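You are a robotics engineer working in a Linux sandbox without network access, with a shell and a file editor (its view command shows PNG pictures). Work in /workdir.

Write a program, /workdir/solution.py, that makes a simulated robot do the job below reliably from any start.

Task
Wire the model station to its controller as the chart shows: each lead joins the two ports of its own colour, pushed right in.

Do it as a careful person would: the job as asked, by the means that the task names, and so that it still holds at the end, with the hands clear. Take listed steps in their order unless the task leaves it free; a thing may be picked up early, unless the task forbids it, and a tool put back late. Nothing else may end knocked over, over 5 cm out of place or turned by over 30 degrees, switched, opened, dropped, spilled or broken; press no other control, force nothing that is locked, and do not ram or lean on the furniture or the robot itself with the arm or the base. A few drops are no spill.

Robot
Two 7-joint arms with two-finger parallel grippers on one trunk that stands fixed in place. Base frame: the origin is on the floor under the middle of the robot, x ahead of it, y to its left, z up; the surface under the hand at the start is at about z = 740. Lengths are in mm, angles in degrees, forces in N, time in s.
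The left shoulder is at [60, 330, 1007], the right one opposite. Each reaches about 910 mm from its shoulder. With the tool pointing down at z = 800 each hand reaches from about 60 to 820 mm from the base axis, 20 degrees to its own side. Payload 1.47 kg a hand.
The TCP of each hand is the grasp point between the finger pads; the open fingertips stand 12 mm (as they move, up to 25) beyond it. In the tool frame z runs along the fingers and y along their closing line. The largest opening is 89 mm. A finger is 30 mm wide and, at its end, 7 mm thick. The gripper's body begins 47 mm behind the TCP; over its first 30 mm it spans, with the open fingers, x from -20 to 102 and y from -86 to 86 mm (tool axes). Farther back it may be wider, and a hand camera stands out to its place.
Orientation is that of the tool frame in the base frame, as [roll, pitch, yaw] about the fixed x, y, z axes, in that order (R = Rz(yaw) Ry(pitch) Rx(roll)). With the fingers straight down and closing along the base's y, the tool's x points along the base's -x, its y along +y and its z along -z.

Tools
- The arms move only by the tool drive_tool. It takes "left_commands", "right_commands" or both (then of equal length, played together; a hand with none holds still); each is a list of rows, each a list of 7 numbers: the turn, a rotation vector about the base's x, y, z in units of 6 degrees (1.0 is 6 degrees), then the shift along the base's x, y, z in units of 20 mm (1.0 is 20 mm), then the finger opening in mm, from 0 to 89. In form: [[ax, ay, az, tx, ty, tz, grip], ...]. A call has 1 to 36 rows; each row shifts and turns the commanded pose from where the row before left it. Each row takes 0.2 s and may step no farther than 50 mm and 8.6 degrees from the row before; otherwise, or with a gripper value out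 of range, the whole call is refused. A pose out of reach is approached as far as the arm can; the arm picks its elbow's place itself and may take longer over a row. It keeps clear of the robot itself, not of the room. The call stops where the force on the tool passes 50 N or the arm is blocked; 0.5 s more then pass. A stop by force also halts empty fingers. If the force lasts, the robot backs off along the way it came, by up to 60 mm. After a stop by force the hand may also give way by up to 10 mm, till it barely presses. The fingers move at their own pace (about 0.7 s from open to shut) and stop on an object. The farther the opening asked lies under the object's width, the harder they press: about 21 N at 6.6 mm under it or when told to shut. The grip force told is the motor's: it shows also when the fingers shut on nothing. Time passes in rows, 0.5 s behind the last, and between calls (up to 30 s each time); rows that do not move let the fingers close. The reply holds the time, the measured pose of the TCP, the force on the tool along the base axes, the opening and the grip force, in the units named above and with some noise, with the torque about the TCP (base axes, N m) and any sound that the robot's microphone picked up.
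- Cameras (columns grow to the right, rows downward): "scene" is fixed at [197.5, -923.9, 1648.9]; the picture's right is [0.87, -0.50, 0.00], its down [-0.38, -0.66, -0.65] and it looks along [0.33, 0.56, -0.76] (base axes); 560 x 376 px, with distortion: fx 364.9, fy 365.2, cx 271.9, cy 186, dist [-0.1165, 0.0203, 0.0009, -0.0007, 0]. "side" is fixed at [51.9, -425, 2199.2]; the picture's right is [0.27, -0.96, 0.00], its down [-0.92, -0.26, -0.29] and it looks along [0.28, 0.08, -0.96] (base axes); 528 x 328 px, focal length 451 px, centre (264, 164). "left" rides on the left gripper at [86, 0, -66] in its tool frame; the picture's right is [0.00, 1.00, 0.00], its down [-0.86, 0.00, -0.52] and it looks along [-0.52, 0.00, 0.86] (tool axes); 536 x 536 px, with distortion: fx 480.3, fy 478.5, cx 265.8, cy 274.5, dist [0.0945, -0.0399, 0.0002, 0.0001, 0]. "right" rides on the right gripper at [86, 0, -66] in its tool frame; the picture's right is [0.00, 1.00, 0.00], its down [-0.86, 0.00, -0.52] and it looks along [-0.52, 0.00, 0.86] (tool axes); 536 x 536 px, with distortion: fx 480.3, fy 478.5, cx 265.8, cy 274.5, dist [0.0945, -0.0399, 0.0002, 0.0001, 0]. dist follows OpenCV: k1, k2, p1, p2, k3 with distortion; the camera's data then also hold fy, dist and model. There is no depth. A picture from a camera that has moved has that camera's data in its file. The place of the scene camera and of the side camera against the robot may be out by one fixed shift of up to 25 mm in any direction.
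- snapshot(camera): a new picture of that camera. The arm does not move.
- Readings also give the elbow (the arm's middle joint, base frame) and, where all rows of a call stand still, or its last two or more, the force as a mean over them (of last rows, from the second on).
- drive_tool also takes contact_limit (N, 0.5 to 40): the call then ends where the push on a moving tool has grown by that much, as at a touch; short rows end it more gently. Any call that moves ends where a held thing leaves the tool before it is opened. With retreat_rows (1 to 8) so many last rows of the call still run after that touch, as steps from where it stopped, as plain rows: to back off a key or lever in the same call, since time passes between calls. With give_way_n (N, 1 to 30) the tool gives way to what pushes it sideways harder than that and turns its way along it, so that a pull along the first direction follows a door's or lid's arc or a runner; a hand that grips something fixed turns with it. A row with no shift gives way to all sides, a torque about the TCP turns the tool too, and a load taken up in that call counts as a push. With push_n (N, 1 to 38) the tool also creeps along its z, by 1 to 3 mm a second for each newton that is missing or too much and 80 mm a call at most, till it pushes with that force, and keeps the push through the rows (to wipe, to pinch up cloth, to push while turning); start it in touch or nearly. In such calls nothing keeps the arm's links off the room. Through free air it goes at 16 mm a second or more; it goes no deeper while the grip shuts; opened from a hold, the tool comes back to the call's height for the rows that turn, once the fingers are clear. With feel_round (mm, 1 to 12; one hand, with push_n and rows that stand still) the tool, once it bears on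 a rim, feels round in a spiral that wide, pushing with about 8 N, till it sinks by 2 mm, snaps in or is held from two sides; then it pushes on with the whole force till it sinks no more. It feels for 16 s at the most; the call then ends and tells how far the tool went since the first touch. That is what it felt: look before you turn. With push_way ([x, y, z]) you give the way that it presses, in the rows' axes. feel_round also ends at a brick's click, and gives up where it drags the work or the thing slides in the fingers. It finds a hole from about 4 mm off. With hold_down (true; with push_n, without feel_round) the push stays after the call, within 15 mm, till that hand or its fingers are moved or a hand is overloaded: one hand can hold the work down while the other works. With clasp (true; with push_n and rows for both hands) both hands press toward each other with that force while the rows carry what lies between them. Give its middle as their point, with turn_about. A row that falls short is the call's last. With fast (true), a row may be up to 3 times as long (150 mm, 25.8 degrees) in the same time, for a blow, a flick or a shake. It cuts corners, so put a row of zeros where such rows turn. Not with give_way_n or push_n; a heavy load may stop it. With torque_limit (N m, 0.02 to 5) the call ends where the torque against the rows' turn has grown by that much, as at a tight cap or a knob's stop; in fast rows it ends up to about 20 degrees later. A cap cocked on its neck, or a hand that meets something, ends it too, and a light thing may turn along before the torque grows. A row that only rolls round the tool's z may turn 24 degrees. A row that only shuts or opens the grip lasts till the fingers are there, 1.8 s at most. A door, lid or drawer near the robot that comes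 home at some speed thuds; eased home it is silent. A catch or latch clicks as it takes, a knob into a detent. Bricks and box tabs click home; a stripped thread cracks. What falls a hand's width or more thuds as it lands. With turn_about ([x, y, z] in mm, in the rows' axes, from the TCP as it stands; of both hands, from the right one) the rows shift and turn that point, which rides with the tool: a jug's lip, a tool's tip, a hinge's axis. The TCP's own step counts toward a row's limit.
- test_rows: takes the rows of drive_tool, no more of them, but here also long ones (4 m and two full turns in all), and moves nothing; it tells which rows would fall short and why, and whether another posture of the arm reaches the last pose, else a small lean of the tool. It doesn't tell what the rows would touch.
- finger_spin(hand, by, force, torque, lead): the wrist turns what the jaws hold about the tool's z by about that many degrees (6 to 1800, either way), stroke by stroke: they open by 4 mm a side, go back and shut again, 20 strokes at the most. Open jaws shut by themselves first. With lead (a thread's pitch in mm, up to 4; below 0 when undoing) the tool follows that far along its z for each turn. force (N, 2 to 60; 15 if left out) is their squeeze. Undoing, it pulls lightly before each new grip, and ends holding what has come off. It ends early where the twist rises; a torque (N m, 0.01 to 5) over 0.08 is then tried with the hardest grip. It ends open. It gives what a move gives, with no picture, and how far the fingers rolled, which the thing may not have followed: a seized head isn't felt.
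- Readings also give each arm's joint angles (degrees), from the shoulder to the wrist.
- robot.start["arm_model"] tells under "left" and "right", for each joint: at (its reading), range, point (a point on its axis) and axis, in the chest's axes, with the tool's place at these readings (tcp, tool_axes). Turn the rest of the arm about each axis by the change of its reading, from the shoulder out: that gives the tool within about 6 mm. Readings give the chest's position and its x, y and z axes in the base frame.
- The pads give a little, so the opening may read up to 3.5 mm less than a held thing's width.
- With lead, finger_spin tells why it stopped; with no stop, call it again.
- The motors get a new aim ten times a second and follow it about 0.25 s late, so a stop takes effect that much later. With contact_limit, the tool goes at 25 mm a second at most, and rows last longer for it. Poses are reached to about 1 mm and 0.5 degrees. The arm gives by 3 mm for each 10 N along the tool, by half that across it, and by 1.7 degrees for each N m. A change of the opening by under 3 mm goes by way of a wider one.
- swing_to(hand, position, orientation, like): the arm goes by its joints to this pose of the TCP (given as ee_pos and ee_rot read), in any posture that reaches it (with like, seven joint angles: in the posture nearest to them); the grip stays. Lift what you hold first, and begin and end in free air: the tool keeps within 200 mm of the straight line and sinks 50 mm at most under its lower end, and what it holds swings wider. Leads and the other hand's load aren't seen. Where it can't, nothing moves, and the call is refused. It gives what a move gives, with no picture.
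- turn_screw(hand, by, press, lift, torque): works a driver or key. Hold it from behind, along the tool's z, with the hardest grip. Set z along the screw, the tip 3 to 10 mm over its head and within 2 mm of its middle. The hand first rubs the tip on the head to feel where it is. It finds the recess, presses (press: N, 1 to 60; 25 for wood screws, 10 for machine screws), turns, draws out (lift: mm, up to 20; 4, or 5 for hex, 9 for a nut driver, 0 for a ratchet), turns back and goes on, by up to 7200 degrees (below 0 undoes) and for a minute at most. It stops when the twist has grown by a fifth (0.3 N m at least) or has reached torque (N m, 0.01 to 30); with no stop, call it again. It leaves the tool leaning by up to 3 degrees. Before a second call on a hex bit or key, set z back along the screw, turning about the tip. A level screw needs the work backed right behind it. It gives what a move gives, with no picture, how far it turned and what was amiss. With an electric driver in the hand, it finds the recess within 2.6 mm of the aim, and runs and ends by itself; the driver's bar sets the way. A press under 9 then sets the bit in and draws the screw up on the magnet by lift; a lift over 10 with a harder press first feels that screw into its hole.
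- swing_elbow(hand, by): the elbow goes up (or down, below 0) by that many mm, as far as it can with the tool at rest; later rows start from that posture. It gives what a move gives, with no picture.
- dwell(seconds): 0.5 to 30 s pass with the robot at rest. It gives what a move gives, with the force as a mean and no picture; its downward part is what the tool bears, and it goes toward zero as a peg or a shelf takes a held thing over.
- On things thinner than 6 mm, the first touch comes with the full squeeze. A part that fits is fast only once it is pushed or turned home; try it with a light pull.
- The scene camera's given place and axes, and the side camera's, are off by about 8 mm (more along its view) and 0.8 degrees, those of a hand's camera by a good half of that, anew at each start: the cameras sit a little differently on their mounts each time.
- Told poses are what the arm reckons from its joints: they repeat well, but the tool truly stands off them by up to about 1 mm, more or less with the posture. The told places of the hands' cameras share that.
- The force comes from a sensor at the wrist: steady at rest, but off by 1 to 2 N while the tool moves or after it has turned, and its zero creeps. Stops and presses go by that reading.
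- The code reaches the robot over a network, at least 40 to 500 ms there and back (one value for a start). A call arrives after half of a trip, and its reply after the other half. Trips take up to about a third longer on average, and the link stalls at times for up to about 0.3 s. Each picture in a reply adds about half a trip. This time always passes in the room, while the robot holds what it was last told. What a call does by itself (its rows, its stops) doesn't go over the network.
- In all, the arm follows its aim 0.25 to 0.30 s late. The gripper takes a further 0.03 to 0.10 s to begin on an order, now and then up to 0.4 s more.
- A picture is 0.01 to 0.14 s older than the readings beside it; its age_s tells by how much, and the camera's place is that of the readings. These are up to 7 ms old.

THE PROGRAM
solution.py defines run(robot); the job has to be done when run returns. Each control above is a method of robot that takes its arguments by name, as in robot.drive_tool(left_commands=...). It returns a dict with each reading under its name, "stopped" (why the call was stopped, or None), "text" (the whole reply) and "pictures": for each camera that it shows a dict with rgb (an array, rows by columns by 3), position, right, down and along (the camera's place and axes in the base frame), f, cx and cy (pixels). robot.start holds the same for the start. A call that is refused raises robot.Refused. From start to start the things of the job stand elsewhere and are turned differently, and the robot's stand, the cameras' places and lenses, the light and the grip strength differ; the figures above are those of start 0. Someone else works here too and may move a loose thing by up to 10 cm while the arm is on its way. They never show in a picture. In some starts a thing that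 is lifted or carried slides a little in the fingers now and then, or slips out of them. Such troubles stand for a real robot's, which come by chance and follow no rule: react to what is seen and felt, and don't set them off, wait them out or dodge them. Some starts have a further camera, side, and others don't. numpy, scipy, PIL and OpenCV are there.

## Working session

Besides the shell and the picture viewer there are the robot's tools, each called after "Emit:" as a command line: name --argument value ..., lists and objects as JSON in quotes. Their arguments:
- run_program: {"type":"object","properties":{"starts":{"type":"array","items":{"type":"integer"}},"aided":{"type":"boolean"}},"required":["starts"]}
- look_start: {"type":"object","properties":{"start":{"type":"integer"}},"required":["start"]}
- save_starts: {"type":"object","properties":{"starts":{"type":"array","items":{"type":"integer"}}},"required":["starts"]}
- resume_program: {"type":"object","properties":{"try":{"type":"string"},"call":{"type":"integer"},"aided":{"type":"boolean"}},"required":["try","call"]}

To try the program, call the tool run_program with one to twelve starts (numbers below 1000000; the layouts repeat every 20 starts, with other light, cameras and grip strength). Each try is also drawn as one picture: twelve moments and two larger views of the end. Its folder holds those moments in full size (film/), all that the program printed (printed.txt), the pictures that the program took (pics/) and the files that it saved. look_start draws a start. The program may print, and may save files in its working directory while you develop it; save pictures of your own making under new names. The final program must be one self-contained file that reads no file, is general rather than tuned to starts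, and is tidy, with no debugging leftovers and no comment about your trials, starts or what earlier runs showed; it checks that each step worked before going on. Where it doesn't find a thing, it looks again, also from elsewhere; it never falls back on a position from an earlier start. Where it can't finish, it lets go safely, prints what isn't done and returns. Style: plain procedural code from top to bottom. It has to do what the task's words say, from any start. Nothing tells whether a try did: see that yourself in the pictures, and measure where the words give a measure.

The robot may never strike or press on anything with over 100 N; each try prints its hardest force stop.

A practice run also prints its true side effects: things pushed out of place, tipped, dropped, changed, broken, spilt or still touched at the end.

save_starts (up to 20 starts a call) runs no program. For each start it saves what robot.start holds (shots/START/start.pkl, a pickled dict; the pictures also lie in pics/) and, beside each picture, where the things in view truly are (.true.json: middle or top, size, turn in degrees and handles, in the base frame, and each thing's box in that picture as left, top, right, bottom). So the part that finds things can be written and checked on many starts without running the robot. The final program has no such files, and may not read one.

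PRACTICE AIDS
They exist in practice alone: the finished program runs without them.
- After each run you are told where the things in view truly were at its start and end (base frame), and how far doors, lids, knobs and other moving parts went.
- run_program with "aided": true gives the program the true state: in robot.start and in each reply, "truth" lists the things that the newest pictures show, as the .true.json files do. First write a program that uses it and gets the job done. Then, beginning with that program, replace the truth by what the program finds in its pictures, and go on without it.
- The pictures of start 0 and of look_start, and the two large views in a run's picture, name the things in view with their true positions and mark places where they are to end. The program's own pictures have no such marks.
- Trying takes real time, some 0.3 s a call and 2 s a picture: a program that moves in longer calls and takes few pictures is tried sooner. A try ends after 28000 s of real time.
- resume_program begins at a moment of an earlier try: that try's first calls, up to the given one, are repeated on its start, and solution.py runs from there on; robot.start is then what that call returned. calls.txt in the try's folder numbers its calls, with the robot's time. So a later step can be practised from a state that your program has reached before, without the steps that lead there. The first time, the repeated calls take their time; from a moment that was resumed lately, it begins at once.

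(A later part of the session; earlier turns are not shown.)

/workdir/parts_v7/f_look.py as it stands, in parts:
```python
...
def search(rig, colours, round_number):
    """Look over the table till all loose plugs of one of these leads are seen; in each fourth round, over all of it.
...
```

Emit:
run_program --starts '[208,130,133,137,161,124,138,112,103,106,109,116]'

```text
start 208: the program ran to its end; ended at 1039 s after 490 calls; force stops 0; side effects: none; picture: runs/023_start208/film.png
truly, at the start (base frame, mm): yellow lead middle [624.0, 76.0, 744.0]; yellow plug middle [763.0, 19.0, 746.0], turned 60.0 degrees; yellow plug middle [744.0, -15.0, 746.0], turned 60.0 degrees; red lead middle [230.0, -235.0, 742.0]; red plug middle [216.0, -85.0, 746.0], turned 173.0 degrees; red plug middle [256.0, -89.0, 746.0], turned 173.0 degrees; blue lead middle [336.0, -240.0, 744.0]; blue plug middle [303.0, -94.0, 746.0], turned -178.0 degrees; blue plug middle [342.0, -92.0, 746.0], turned -178.0 degrees; white lead middle [399.0, -181.0, 742.0]; white plug middle [387.0, -30.0, 746.0], turned 171.0 degrees; white plug middle [426.0, -36.0, 746.0], turned 171.0 degrees; black lead middle [585.0, 73.0, 744.0]; black plug middle [727.0, 123.0, 746.0], turned 99.0 degrees; black plug middle [734.0, 84.0, 746.0], turned 99.0 degrees; green lead middle [686.0, 69.0, 744.0]
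truly, at the end (base frame, mm): yellow lead middle [430.0, -485.0, 767.0]; yellow plug middle [508.0, -671.0, 781.0], turned 90.0 degrees; yellow plug middle [501.0, -305.0, 781.0], turned -87.0 degrees; red lead middle [404.0, -405.0, 764.0]; red plug middle [507.0, -579.0, 781.0], turned 79.0 degrees; red plug middle [497.0, -213.0, 781.0], turned 90.0 degrees; blue lead middle [406.0, -572.0, 773.0]; blue plug middle [509.0, -717.0, 781.0], turned -55.0 degrees; blue plug middle [502.0, -443.0, 781.0], turned 91.0 degrees; white lead middle [433.0, -548.0, 760.0]; white plug middle [510.0, -763.0, 781.0], turned 91.0 degrees; white plug middle [502.0, -397.0, 781.0], turned 92.0 degrees; black lead middle [387.0, -397.0, 759.0]; black plug middle [499.0, -259.0, 781.0], turned -92.0 degrees; black plug middle [505.0, -533.0, 781.0], turned 104.0 degrees; green lead middle [377.0, -476.0, 766.0]
All six leads are plugged in.

start 130: the program ran to its end; ended at 973 s after 503 calls; force stops 0; side effects: none; picture: runs/023_start130/film.png
truly, at the start (base frame, mm): yellow lead middle [698.0, 3.0, 742.0]; yellow plug middle [849.0, 4.0, 746.0], turned 78.0 degrees; yellow plug middle [841.0, -35.0, 746.0], turned 78.0 degrees; red lead middle [230.0, -193.0, 742.0]; red plug middle [223.0, -43.0, 746.0], turned 170.0 degrees; red plug middle [262.0, -49.0, 746.0], turned 170.0 degrees; blue lead middle [334.0, -198.0, 743.0]; blue plug middle [306.0, -50.0, 746.0], turned 178.0 degrees; blue plug middle [346.0, -51.0, 746.0], turned 178.0 degrees; white lead middle [373.0, -185.0, 743.0]; white plug middle [391.0, -36.0, 746.0], turned 161.0 degrees; white plug middle [429.0, -48.0, 746.0], turned 162.0 degrees; black lead middle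 [780.0, 319.0, 717.0]; black plug middle [904.0, 257.0, 746.0], turned -125.0 degrees; black plug middle [879.0, 224.0, 746.0], turned 52.0 degrees; green lead middle [604.0, 88.0, 742.0]
truly, at the end (base frame, mm): yellow lead middle [402.0, -428.0, 765.0]; yellow plug middle [507.0, -610.0, 781.0], turned -75.0 degrees; yellow plug middle [498.0, -244.0, 781.0], turned 90.0 degrees; red lead middle [415.0, -348.0, 775.0]; red plug middle [505.0, -518.0, 781.0], turned -39.0 degrees; red plug middle [496.0, -152.0, 781.0], turned 91.0 degrees; blue lead middle [441.0, -514.0, 772.0]; blue plug middle [508.0, -656.0, 781.0], turned 94.0 degrees; blue plug middle [501.0, -382.0, 781.0], turned -102.0 degrees; white lead middle [456.0, -509.0, 764.0]; white plug middle [509.0, -702.0, 781.0], turned -85.0 degrees; white plug middle [500.0, -336.0, 781.0], turned 93.0 degrees; black lead middle [424.0, -308.0, 766.0]; black plug middle [496.0, -198.0, 781.0], turned -89.0 degrees; black plug middle [502.0, -472.0, 781.0], turned -89.0 degrees; green lead middle [384.0, -421.0, 774.0]
All six leads are plugged in.

start 133: the program ran to its end; ended at 966 s after 451 calls; force stops 0; side effects: none; picture: runs/023_start133/film.png
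truly, at the start (base frame, mm): yellow lead middle [659.0, 81.0, 742.0]; yellow plug middle [801.0, 132.0, 746.0], turned 97.0 degrees; yellow plug middle [806.0, 93.0, 746.0], turned 97.0 degrees; red lead middle [276.0, -42.0, 744.0]; red plug middle [217.0, 96.0, 746.0], turned -167.0 degrees; red plug middle [256.0, 106.0, 746.0], turned -167.0 degrees; blue lead middle [342.0, -74.0, 742.0]; blue plug middle [308.0, 72.0, 746.0], turned -178.0 degrees; blue plug middle [348.0, 74.0, 746.0], turned -178.0 degrees; white lead middle [453.0, -33.0, 747.0]; white plug middle [394.0, 106.0, 746.0], turned -169.0 degrees; white plug middle [433.0, 114.0, 746.0], turned -169.0 degrees; black lead middle [720.0, 420.0, 716.0]; black plug middle [848.0, 372.0, 746.0], turned -117.0 degrees; black plug middle [829.0, 335.0, 746.0], turned 61.0 degrees; green lead middle [744.0, 266.0, 742.0]
truly, at the end (base frame, mm): yellow lead middle [414.0, -313.0, 770.0]; yellow plug middle [498.0, -132.0, 781.0], turned -89.0 degrees; yellow plug middle [508.0, -498.0, 781.0], turned 101.0 degrees; red lead middle [430.0, -235.0, 769.0]; red plug middle [506.0, -406.0, 781.0], turned -78.0 degrees; red plug middle [495.0, -41.0, 781.0], turned 90.0 degrees; blue lead middle [416.0, -373.0, 767.0]; blue plug middle [510.0, -544.0, 781.0], turned -88.0 degrees; blue plug middle [502.0, -270.0, 781.0], turned 96.0 degrees; white lead middle [409.0, -400.0, 752.0]; white plug middle [511.0, -590.0, 781.0], turned -81.0 degrees; white plug middle [501.0, -224.0, 781.0], turned 92.0 degrees; black lead middle [408.0, -220.0, 769.0]; black plug middle [496.0, -86.0, 781.0], turned -88.0 degrees; black plug middle [504.0, -360.0, 781.0], turned -89.0 degrees; green lead middle [394.0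, -319.0, 770.0]
All six leads are plugged in.

start 137: the program ran to its end; ended at 1098 s after 489 calls; force stops 0; side effects: none; picture: runs/023_start137/film.png
truly, at the start (base frame, mm): yellow lead middle [634.0, 90.0, 742.0]; yellow plug middle [785.0, 91.0, 746.0], turned 78.0 degrees; yellow plug middle [777.0, 52.0, 746.0], turned 78.0 degrees; red lead middle [235.0, -73.0, 742.0]; red plug middle [276.0, 68.0, 746.0], turned 166.0 degrees; blue lead middle [343.0, -70.0, 742.0]; blue plug middle [311.0, 78.0, 746.0], turned 179.0 degrees; blue plug middle [351.0, 78.0, 746.0], turned 180.0 degrees; white lead middle [445.0, -99.0, 745.0]; white plug middle [400.0, 45.0, 746.0], turned -175.0 degrees; white plug middle [440.0, 49.0, 746.0], turned -175.0 degrees; black lead middle [706.0, 408.0, 731.0]; black plug middle [844.0, 357.0, 746.0], turned -118.0 degrees; black plug middle [824.0, 321.0, 746.0], turned 61.0 degrees; green lead middle [667.0, 264.0, 742.0]; green plug middle [817.0, 256.0, 746.0], turned 74.0 degrees
truly, at the end (base frame, mm): yellow lead middle [401.0, -313.0, 767.0]; yellow plug middle [489.0, -503.0, 781.0], turned -90.0 degrees; yellow plug middle [500.0, -137.0, 781.0], turned 88.0 degrees; red lead middle [414.0, -235.0, 773.0]; red plug middle [491.0, -411.0, 781.0], turned 84.0 degrees; red plug middle [502.0, -45.0, 781.0], turned 87.0 degrees; blue lead middle [435.0, -366.0, 767.0]; blue plug middle [488.0, -549.0, 781.0], turned -92.0 degrees; blue plug middle [495.0, -275.0, 781.0], turned 87.0 degrees; white lead middle [422.0, -396.0, 766.0]; white plug middle [486.0, -595.0, 781.0], turned 87.0 degrees; white plug middle [497.0, -229.0, 781.0], turned 88.0 degrees; black lead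 middle [414.0, -211.0, 765.0]; black plug middle [501.0, -91.0, 781.0], turned -92.0 degrees; black plug middle [494.0, -365.0, 781.0], turned -90.0 degrees; green lead middle [388.0, -304.0, 771.0]
All six leads are plugged in.

start 161: the program ran to its end; ended at 1069 s after 483 calls; force stops 0; side effects: none; picture: runs/023_start161/film.png
truly, at the start (base frame, mm): yellow lead middle [592.0, 200.0, 742.0]; yellow plug middle [743.0, 187.0, 746.0], turned 72.0 degrees; yellow plug middle [731.0, 149.0, 746.0], turned 73.0 degrees; red lead middle [255.0, -91.0, 744.0]; red plug middle [225.0, 58.0, 746.0], turned 179.0 degrees; red plug middle [265.0, 57.0, 746.0], turned 179.0 degrees; blue lead middle [333.0, -84.0, 743.0]; blue plug middle [309.0, 65.0, 746.0], turned 177.0 degrees; blue plug middle [349.0, 63.0, 746.0], turned 177.0 degrees; white lead middle [350.0, -32.0, 743.0]; white plug middle [392.0, 113.0, 746.0], turned 154.0 degrees; white plug middle [428.0, 95.0, 746.0], turned 154.0 degrees; black lead middle [656.0, 392.0, 740.0]; black plug middle [800.0, 350.0, 746.0], turned 64.0 degrees; black plug middle [783.0, 314.0, 746.0], turned 64.0 degrees; green lead middle [750.0, 136.0, 742.0]
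truly, at the end (base frame, mm): yellow lead middle [411.0, -250.0, 768.0]; yellow plug middle [492.0, -441.0, 781.0], turned -88.0 degrees; yellow plug middle [498.0, -75.0, 781.0], turned 88.0 degrees; red lead middle [406.0, -177.0, 770.0]; red plug middle [495.0, -349.0, 781.0], turned 88.0 degrees; red plug middle [500.0, 17.0, 781.0], turned 88.0 degrees; blue lead middle [433.0, -336.0, 770.0]; blue plug middle [492.0, -486.0, 781.0], turned 88.0 degrees; blue plug middle [496.0, -213.0, 781.0], turned -90.0 degrees; white lead middle [441.0, -350.0, 763.0]; white plug middle [491.0, -533.0, 781.0], turned -90.0 degrees; white plug middle [497.0, -167.0, 781.0], turned 86.0 degrees; black lead middle [391.0, -163.0, 763.0]; black plug middle [500.0, -29.0, 781.0], turned -92.0 degrees; black plug middle [494.0, -303.0, 781.0], turned -89.0 degrees; green lead middle [384.0, -240.0, 772.0]
All six leads are plugged in.

start 124: the program ran to its end; ended at 964 s after 437 calls; force stops 0; side effects: none; picture: runs/023_start124/film.png
truly, at the start (base frame, mm): yellow lead middle [583.0, -10.0, 743.0]; yellow plug middle [734.0, -18.0, 746.0], turned 74.0 degrees; yellow plug middle [723.0, -57.0, 746.0], turned 74.0 degrees; red lead middle [320.0, -125.0, 745.0]; red plug middle [230.0, -5.0, 746.0], turned -154.0 degrees; red plug middle [266.0, 13.0, 746.0], turned -154.0 degrees; blue lead middle [341.0, -134.0, 744.0]; blue plug middle [308.0, 13.0, 746.0], turned -180.0 degrees; blue plug middle [348.0, 14.0, 746.0], turned -180.0 degrees; white lead middle [417.0, -150.0, 742.0]; white plug middle [389.0, -1.0, 746.0], turned 178.0 degrees; white plug middle [429.0, -2.0, 746.0], turned 178.0 degrees; black lead middle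 [692.0, 265.0, 742.0]; black plug middle [842.0, 282.0, 746.0], turned 84.0 degrees; black plug middle [838.0, 242.0, 746.0], turned 84.0 degrees; green lead middle [670.0, 58.0, 743.0]
truly, at the end (base frame, mm): yellow lead middle [387.0, -393.0, 762.0]; yellow plug middle [493.0, -584.0, 781.0], turned 82.0 degrees; yellow plug middle [496.0, -218.0, 781.0], turned 87.0 degrees; red lead middle [427.0, -314.0, 766.0]; red plug middle [493.0, -492.0, 781.0], turned 88.0 degrees; red plug middle [497.0, -126.0, 781.0], turned 89.0 degrees; blue lead middle [407.0, -468.0, 758.0]; blue plug middle [491.0, -630.0, 781.0], turned -89.0 degrees; blue plug middle [495.0, -356.0, 781.0], turned 90.0 degrees; white lead middle [399.0, -470.0, 752.0]; white plug middle [490.0, -676.0, 781.0], turned 87.0 degrees; white plug middle [495.0, -310.0, 781.0], turned 90.0 degrees; black lead middle [394.0, -314.0, 757.0]; black plug middle [493.0, -446.0, 781.0], turned 85.0 degrees; black plug middle [497.0, -172.0, 781.0], turned 86.0 degrees; green lead middle [382.0, -368.0, 764.0]
All six leads are plugged in.

start 138: the program ran to its end; ended at 1117 s after 471 calls; force stops 0; side effects: none; picture: runs/023_start138/film.png
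truly, at the start (base frame, mm): yellow lead middle [700.0, 128.0, 742.0]; yellow plug middle [849.0, 106.0, 746.0], turned 69.0 degrees; yellow plug middle [835.0, 68.0, 746.0], turned 69.0 degrees; red lead middle [343.0, -153.0, 742.0]; red plug middle [289.0, -13.0, 746.0], turned -170.0 degrees; red plug middle [328.0, -5.0, 746.0], turned -169.0 degrees; blue lead middle [389.0, -120.0, 743.0]; blue plug middle [361.0, 27.0, 746.0], turned 179.0 degrees; blue plug middle [401.0, 27.0, 746.0], turned 180.0 degrees; white lead middle [482.0, -97.0, 742.0]; white plug middle [439.0, 47.0, 746.0], turned -176.0 degrees; white plug middle [479.0, 50.0, 746.0], turned -176.0 degrees; black lead middle [669.0, 355.0, 734.0]; black plug middle [808.0, 305.0, 746.0], turned -118.0 degrees; black plug middle [788.0, 268.0, 746.0], turned 61.0 degrees; green lead middle [625.0, 201.0, 743.0]
truly, at the end (base frame, mm): yellow lead middle [463.0, -299.0, 769.0]; yellow plug middle [557.0, -489.0, 781.0], turned 141.0 degrees; yellow plug middle [562.0, -123.0, 781.0], turned 87.0 degrees; red lead middle [484.0, -221.0, 767.0]; red plug middle [558.0, -397.0, 781.0], turned 86.0 degrees; red plug middle [565.0, -31.0, 781.0], turned 88.0 degrees; blue lead middle [460.0, -396.0, 756.0]; blue plug middle [558.0, -535.0, 781.0], turned 87.0 degrees; blue plug middle [561.0, -261.0, 781.0], turned 87.0 degrees; white lead middle [470.0, -374.0, 753.0]; white plug middle [557.0, -581.0, 781.0], turned 86.0 degrees; white plug middle [561.0, -215.0, 781.0], turned 90.0 degrees; black lead middle [465.0, -218.0, 768.0]; black plug middle [564.0, -77.0, 781.0], turned -91.0 degrees; black plug middle [560.0, -351.0, 781.0], turned -91.0 degrees; green lead middle [451.0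, -304.0, 755.0]
All six leads are plugged in.

start 112: the program ran to its end; ended at 1002 s after 462 calls; force stops 0; side effects: none; picture: runs/023_start112/film.png
truly, at the start (base frame, mm): yellow lead middle [705.0, 29.0, 742.0]; yellow plug middle [845.0, -27.0, 746.0], turned 55.0 degrees; yellow plug middle [822.0, -60.0, 746.0], turned 55.0 degrees; red lead middle [254.0, -148.0, 744.0]; red plug middle [218.0, -1.0, 746.0], turned -179.0 degrees; red plug middle [258.0, 0.0, 746.0], turned -179.0 degrees; blue lead middle [328.0, -179.0, 742.0]; blue plug middle [305.0, -30.0, 746.0], turned 176.0 degrees; blue plug middle [345.0, -32.0, 746.0], turned 176.0 degrees; white lead middle [449.0, -188.0, 748.0]; white plug middle [398.0, -46.0, 746.0], turned -172.0 degrees; white plug middle [437.0, -40.0, 746.0], turned -172.0 degrees; black lead middle [672.0, 235.0, 744.0]; black plug middle [820.0, 266.0, 746.0], turned 89.0 degrees; black plug middle [819.0, 226.0, 746.0], turned 89.0 degrees; green lead middle [740.0, 163.0, 742.0]
truly, at the end (base frame, mm): yellow lead middle [397.0, -355.0, 763.0]; yellow plug middle [508.0, -539.0, 781.0], turned -84.0 degrees; yellow plug middle [485.0, -174.0, 781.0], turned 93.0 degrees; red lead middle [421.0, -274.0, 764.0]; red plug middle [503.0, -447.0, 781.0], turned 90.0 degrees; blue lead middle [394.0, -417.0, 752.0]; blue plug middle [511.0, -585.0, 781.0], turned 92.0 degrees; blue plug middle [494.0, -312.0, 781.0], turned 94.0 degrees; white lead middle [449.0, -443.0, 772.0]; white plug middle [491.0, -266.0, 781.0], turned 91.0 degrees; white plug middle [514.0, -631.0, 781.0], turned -88.0 degrees; black lead middle [390.0, -279.0, 763.0]; black plug middle [499.0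, -401.0, 781.0], turned 90.0 degrees; black plug middle [484.0, -128.0, 781.0], turned 92.0 degrees; green lead middle [378.0, -352.0, 767.0]; green plug middle [505.0, -493.0, 781.0], turned -82.0 degrees
All six leads are plugged in.

start 103: the program ran to its end; ended at 958 s after 443 calls; force stops 0; side effects: none; picture: runs/023_start103/film.png
truly, at the start (base frame, mm): yellow lead middle [687.0, 57.0, 742.0]; yellow plug middle [834.0, 91.0, 746.0], turned 90.0 degrees; yellow plug middle [834.0, 51.0, 746.0], turned 90.0 degrees; red lead middle [233.0, -94.0, 742.0]; red plug middle [220.0, 56.0, 746.0], turned 172.0 degrees; red plug middle [260.0, 51.0, 746.0], turned 172.0 degrees; blue lead middle [356.0, -64.0, 743.0]; blue plug middle [308.0, 80.0, 746.0], turned -174.0 degrees; blue plug middle [348.0, 84.0, 746.0], turned -174.0 degrees; white lead middle [417.0, -101.0, 742.0]; white plug middle [388.0, 47.0, 746.0], turned 178.0 degrees; white plug middle [428.0, 46.0, 746.0], turned 178.0 degrees; black lead middle [583.0, 307.0, 742.0]; black plug middle [733.0, 328.0, 746.0], turned 85.0 degrees; black plug middle [730.0, 288.0, 746.0], turned 85.0 degrees; green lead middle [753.0, 125.0, 744.0]
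truly, at the end (base frame, mm): yellow lead middle [402.0, -332.0, 768.0]; yellow plug middle [510.0, -159.0, 781.0], turned -94.0 degrees; yellow plug middle [497.0, -525.0, 781.0], turned 89.0 degrees; red lead middle [425.0, -256.0, 767.0]; red plug middle [501.0, -433.0, 781.0], turned 79.0 degrees; red plug middle [515.0, -68.0, 781.0], turned 87.0 degrees; blue lead middle [444.0, -392.0, 763.0]; blue plug middle [496.0, -571.0, 781.0], turned -93.0 degrees; blue plug middle [506.0, -297.0, 781.0], turned 87.0 degrees; white lead middle [409.0, -406.0, 755.0]; white plug middle [494.0, -617.0, 781.0], turned 84.0 degrees; white plug middle [507.0, -251.0, 781.0], turned 89.0 degrees; black lead middle [398.0, -252.0, 770.0]; black plug middle [513.0, -113.0, 781.0], turned -95.0 degrees; black plug middle [503.0, -387.0, 781.0], turned 91.0 degrees; green lead middle [385.0, -334.0, 768.0]
All six leads are plugged in.

start 106: the program ran to its end; ended at 1024 s after 487 calls; force stops 0; side effects: none; picture: runs/023_start106/film.png
truly, at the start (base frame, mm): yellow lead middle [598.0, 81.0, 742.0]; yellow plug middle [718.0, 172.0, 746.0], turned 114.0 degrees; yellow plug middle [735.0, 136.0, 746.0], turned 115.0 degrees; red lead middle [252.0, -44.0, 743.0]; red plug middle [227.0, 105.0, 746.0], turned 177.0 degrees; red plug middle [267.0, 103.0, 746.0], turned 177.0 degrees; blue lead middle [335.0, -100.0, 744.0]; blue plug middle [304.0, 48.0, 746.0], turned 179.0 degrees; blue plug middle [343.0, 48.0, 746.0], turned 180.0 degrees; white lead middle [404.0, -52.0, 742.0]; white plug middle [399.0, 99.0, 746.0], turned 169.0 degrees; white plug middle [438.0, 92.0, 746.0], turned 169.0 degrees; black lead middle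 [685.0, 357.0, 744.0]; black plug middle [834.0, 383.0, 746.0], turned 87.0 degrees; black plug middle [833.0, 344.0, 746.0], turned 87.0 degrees; green lead middle [752.0, 279.0, 742.0]
truly, at the end (base frame, mm): yellow lead middle [393.0, -334.0, 764.0]; yellow plug middle [490.0, -160.0, 781.0], turned -89.0 degrees; yellow plug middle [509.0, -525.0, 781.0], turned 96.0 degrees; red lead middle [401.0, -261.0, 763.0]; red plug middle [504.0, -433.0, 781.0], turned 90.0 degrees; red plug middle [485.0, -68.0, 781.0], turned 92.0 degrees; blue lead middle [440.0, -396.0, 769.0]; blue plug middle [511.0, -571.0, 781.0], turned -87.0 degrees; blue plug middle [496.0, -297.0, 781.0], turned 93.0 degrees; white lead middle [431.0, -407.0, 753.0]; white plug middle [513.0, -617.0, 781.0], turned 93.0 degrees; white plug middle [493.0, -252.0, 781.0], turned 94.0 degrees; black lead middle [385.0, -250.0, 761.0]; black plug middle [487.0, -114.0, 781.0], turned -88.0 degrees; black plug middle [502.0, -387.0, 781.0], turned 79.0 degrees; green lead middle [377.0, -335.0, 766.0]
All six leads are plugged in.

start 109: the program ran to its end; ended at 1097 s after 458 calls; force stops 0; side effects: none; picture: runs/023_start109/film.png
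truly, at the start (base frame, mm): yellow lead middle [702.0, -7.0, 742.0]; yellow plug middle [852.0, -23.0, 746.0], turned 71.0 degrees; yellow plug middle [839.0, -61.0, 746.0], turned 71.0 degrees; red lead middle [249.0, -192.0, 742.0]; red plug middle [217.0, -45.0, 746.0], turned 180.0 degrees; red plug middle [257.0, -45.0, 746.0], turned 180.0 degrees; blue lead middle [344.0, -170.0, 742.0]; blue plug middle [311.0, -22.0, 746.0], turned 179.0 degrees; blue plug middle [351.0, -22.0, 746.0], turned 180.0 degrees; white lead middle [452.0, -159.0, 746.0]; white plug middle [390.0, -21.0, 746.0], turned -168.0 degrees; white plug middle [429.0, -13.0, 746.0], turned -168.0 degrees; black lead middle [681.0, 203.0, 743.0]; black plug middle [818.0, 264.0, 746.0], turned 102.0 degrees; black plug middle [827.0, 225.0, 746.0], turned 102.0 degrees; green lead middle [740.0, 213.0, 743.0]
truly, at the end (base frame, mm): yellow lead middle [398.0, -418.0, 763.0]; yellow plug middle [495.0, -619.0, 781.0], turned 80.0 degrees; yellow plug middle [509.0, -254.0, 781.0], turned 86.0 degrees; red lead middle [403.0, -356.0, 761.0]; red plug middle [499.0, -527.0, 781.0], turned 86.0 degrees; red plug middle [512.0, -162.0, 781.0], turned 87.0 degrees; blue lead middle [395.0, -503.0, 762.0]; blue plug middle [493.0, -665.0, 781.0], turned -92.0 degrees; blue plug middle [504.0, -391.0, 781.0], turned 91.0 degrees; white lead middle [412.0, -508.0, 756.0]; white plug middle [491.0, -711.0, 781.0], turned 86.0 degrees; white plug middle [506.0, -345.0, 781.0], turned 88.0 degrees; black lead middle [400.0, -333.0, 761.0]; black plug middle [501.0, -481.0, 781.0], turned 83.0 degrees; black plug middle [510.0, -207.0, 781.0], turned 86.0 degrees; green lead middle [383.0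, -414.0, 764.0]
All six leads are plugged in.

start 116: the program ran to its end; ended at 1003 s after 476 calls; force stops 0; side effects: none; picture: runs/023_start116/film.png
truly, at the start (base frame, mm): yellow lead middle [600.0, 81.0, 746.0]; yellow plug middle [731.0, 157.0, 746.0], turned 108.0 degrees; yellow plug middle [743.0, 119.0, 746.0], turned 108.0 degrees; red lead middle [254.0, -66.0, 742.0]; red plug middle [225.0, 82.0, 746.0], turned -177.0 degrees; red plug middle [264.0, 85.0, 746.0], turned -177.0 degrees; blue lead middle [312.0, -88.0, 744.0]; blue plug middle [305.0, 63.0, 746.0], turned 171.0 degrees; blue plug middle [344.0, 57.0, 746.0], turned 171.0 degrees; white lead middle [414.0, -82.0, 742.0]; white plug middle [379.0, 64.0, 746.0], turned -179.0 degrees; white plug middle [419.0, 65.0, 746.0], turned -179.0 degrees; black lead middle [615.0, 349.0, 742.0]; black plug middle [761.0, 384.0, 746.0], turned 91.0 degrees; black plug middle [762.0, 344.0, 746.0], turned 91.0 degrees; green lead middle [664.0, 169.0, 745.0]
truly, at the end (base frame, mm): yellow lead middle [404.0, -282.0, 770.0]; yellow plug middle [498.0, -108.0, 781.0], turned -92.0 degrees; yellow plug middle [492.0, -474.0, 781.0], turned -98.0 degrees; red lead middle [424.0, -201.0, 767.0]; red plug middle [494.0, -382.0, 781.0], turned 86.0 degrees; red plug middle [500.0, -16.0, 781.0], turned 88.0 degrees; blue lead middle [387.0, -382.0, 756.0]; blue plug middle [491.0, -520.0, 781.0], turned 86.0 degrees; blue plug middle [495.0, -246.0, 781.0], turned 87.0 degrees; white lead middle [458.0, -361.0, 755.0]; white plug middle [490.0, -566.0, 781.0], turned -89.0 degrees; white plug middle [496.0, -200.0, 781.0], turned 88.0 degrees; black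 lead middle [401.0, -205.0, 764.0]; black plug middle [499.0, -62.0, 781.0], turned -92.0 degrees; black plug middle [494.0, -336.0, 781.0], turned 92.0 degrees; green lead middle [391.0, -279.0, 767.0]
All six leads are plugged in.
```

```bash
cd /workdir; ls runs/023_start138 runs/023_start138/film; ls runs/023_start138/pics | tail -12; grep -c . runs/023_start138/calls.txt; tail -5 runs/023_start138/calls.txt | cut -c1-200; grep -ilE "thud|pop" runs/023_start*/calls.txt
```

```text
runs/023_start138:
calls.txt
film
film.png
pics
printed.txt
solution.py

runs/023_start138/film:
00_0s.png
01_43s.png
02_81s.png
03_121s.png
04_173s.png
05_246s.png
06_394s.png
07_546s.png
08_713s.png
09_846s.png
10_990s.png
11_1117s.png
492_right.json
492_right.png
510_right.json
510_right.png
520_right.json
520_right.png
523_right.json
523_right.png
525_right.json
525_right.png
527_right.json
527_right.png
471
467 1110.8 s swing_to
468 1111.1 s snapshot
469 1113.1 s swing_to
470 1113.4 s snapshot
471 1117.2 s swing_to
```

View /workdir/runs/023_start138/film.png

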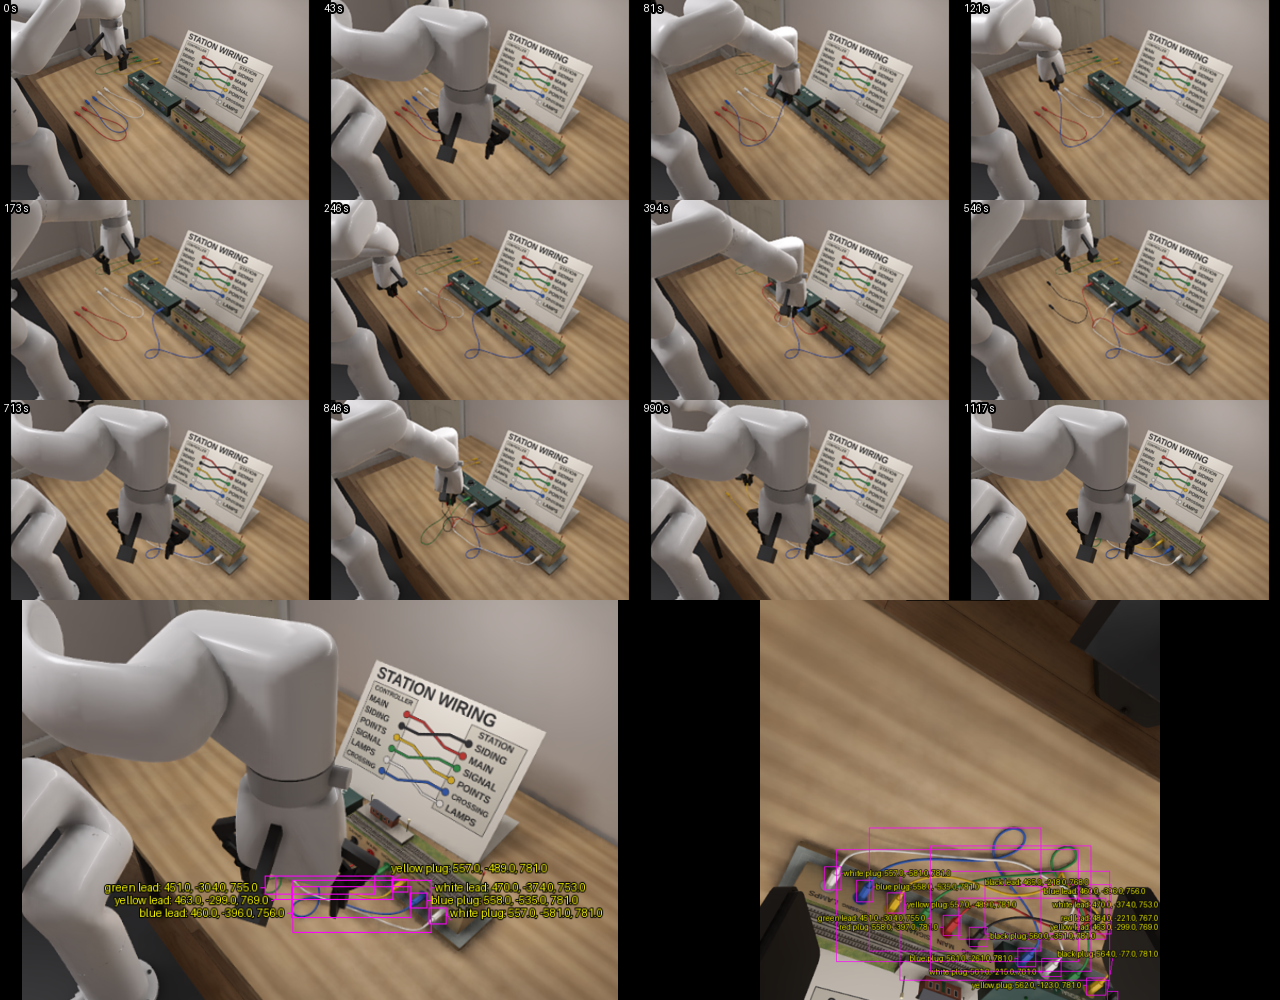

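```bash
cd /workdir && cat > endviews.py <<'E'
import sys,glob,cv2,numpy as np
rows=[]
for run in sys.argv[1:]:
    fs=sorted(glob.glob(run+'/pics/*_right.png'),key=lambda f:int(f.split('/')[-1].split('_')[0]))[-4:]
    ims=[cv2.imread(f)[::-1,::-1] for f in (fs[1],fs[2])]
    im=np.hstack([i[130:340] for i in ims]).copy()
    cv2.putText(im,run.split('_')[-1],(4,16),0,0.55,(255,255,0),2); rows.append(im)
cv2.imwrite('v/m.png',np.vstack(rows))
E
python3 endviews.py runs/023_start{208,130,133,137,161,124}
```

```text
(no output)
```

View /workdir/v/m.png

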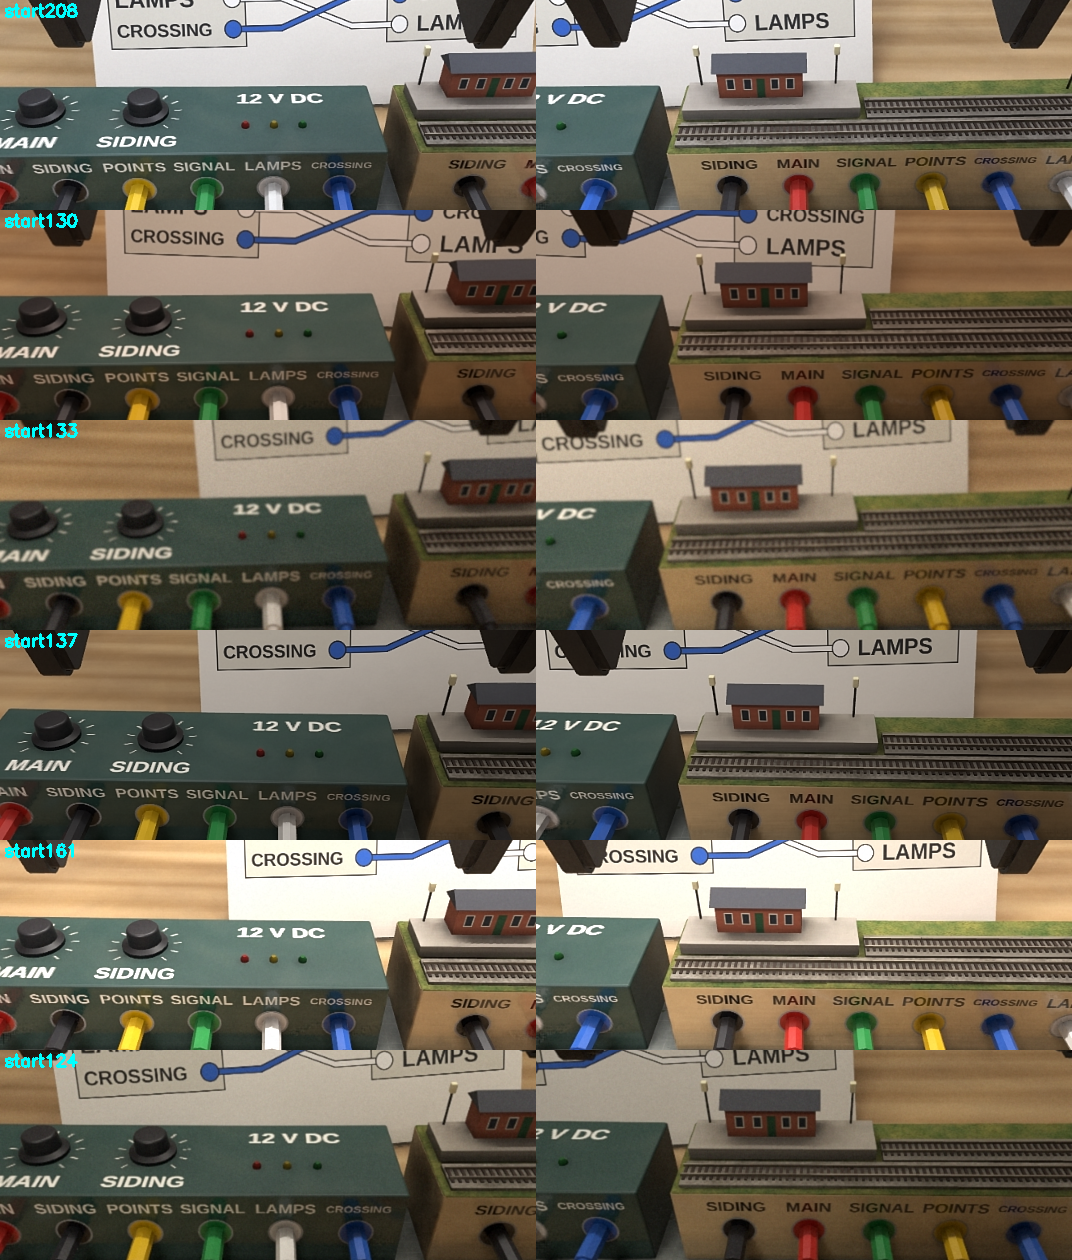

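```bash
cd /workdir && sed -i 's/i\[130:340\]/i[265:385]/; s/ims=\[cv2.imread(f)\[::-1,::-1\] for f in (fs\[1\],fs\[2\])\]/ims=[cv2.imread(f)[::-1,::-1] for f in fs]; ims=[ims[0][:,170:400],ims[1],ims[2],ims[3][:,150:400]]/' endviews.py && python3 endviews.py runs/023_start{138,112,103,106,109,116}
```

```text
(no output)
```

View /workdir/v/m.png

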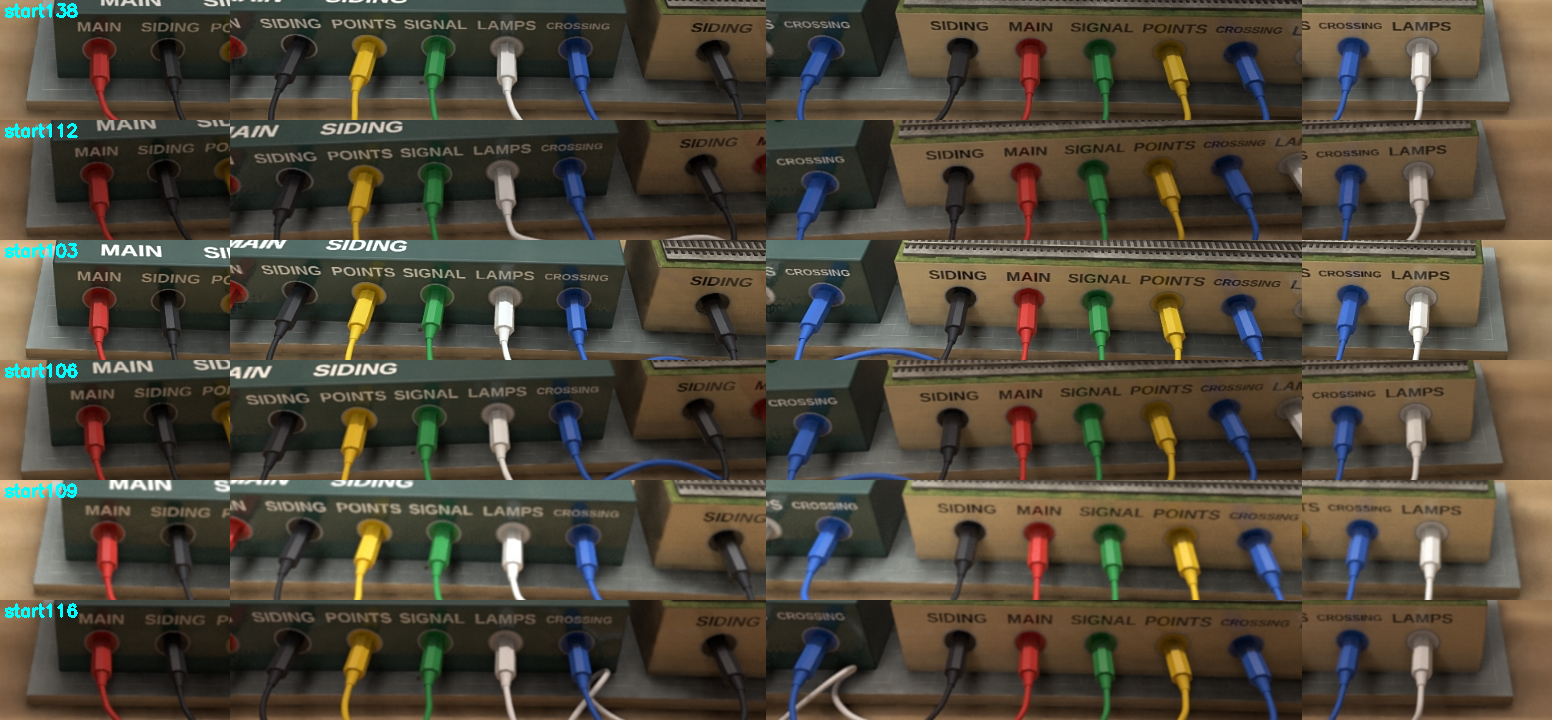

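```bash
cd /workdir && export OPENBLAS_NUM_THREADS=1 && cat > t_p.py <<'E'
import glob,re,numpy as np
end={208:((497,-213),(510,-763)),130:((496,-152),(509,-702)),133:((495,-41),(511,-590)),137:((502,-45),(486,-595)),161:((500,17),(491,-533)),124:((497,-126),(490,-676)),138:((565,-31),(557,-581)),112:((484,-128),(514,-631)),103:((515,-68),(494,-617)),106:((485,-68),(513,-617)),109:((512,-162),(491,-711)),116:((500,-16),(490,-566))}
for s,(a,b) in end.items():
    for run in sorted(glob.glob('runs/*_start*'),reverse=True):
        if int(run.split('start')[1])%20!=s%20: continue
        try: L=open(run+'/log.txt').read()
        except OSError: continue
        g=re.search(r" ports .*?(\{.*\})",L)
        if g:
            P=eval(g[1]); k=('controller','black' if s==112 else 'red')
            print(s,run,(np.array(a)-P[k][:2]).round(),(np.array(b)-P['station','white'][:2]).round()); break
E
python3 t_p.py
```

```text
208 runs/022_start188 [-12.   0.] [-12.  -0.]
130 runs/022_start110 [-12.   1.] [-11.   0.]
133 runs/019_start93 [-11.  -1.] [-11.  -1.]
137 runs/019_start97 [-11.   2.] [-11.   0.]
161 runs/022_start141 [-11.  -0.] [-11.  -0.]
124 runs/022_start104 [-11.   1.] [-12.   1.]
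138 runs/007_start18 [-10.   1.] [-11.   1.]
112 runs/011_start1012 [-10.   0.] [-11.   0.]
103 runs/008_start20043 [-10.   0.] [-12.   0.]
106 runs/008_start77706 [-11.  -0.] [-11.  -0.]
109 runs/007_start9 [-12.   1.] [-9.  3.]
116 runs/011_start56 [-9.  2.] [-9.  1.]
```

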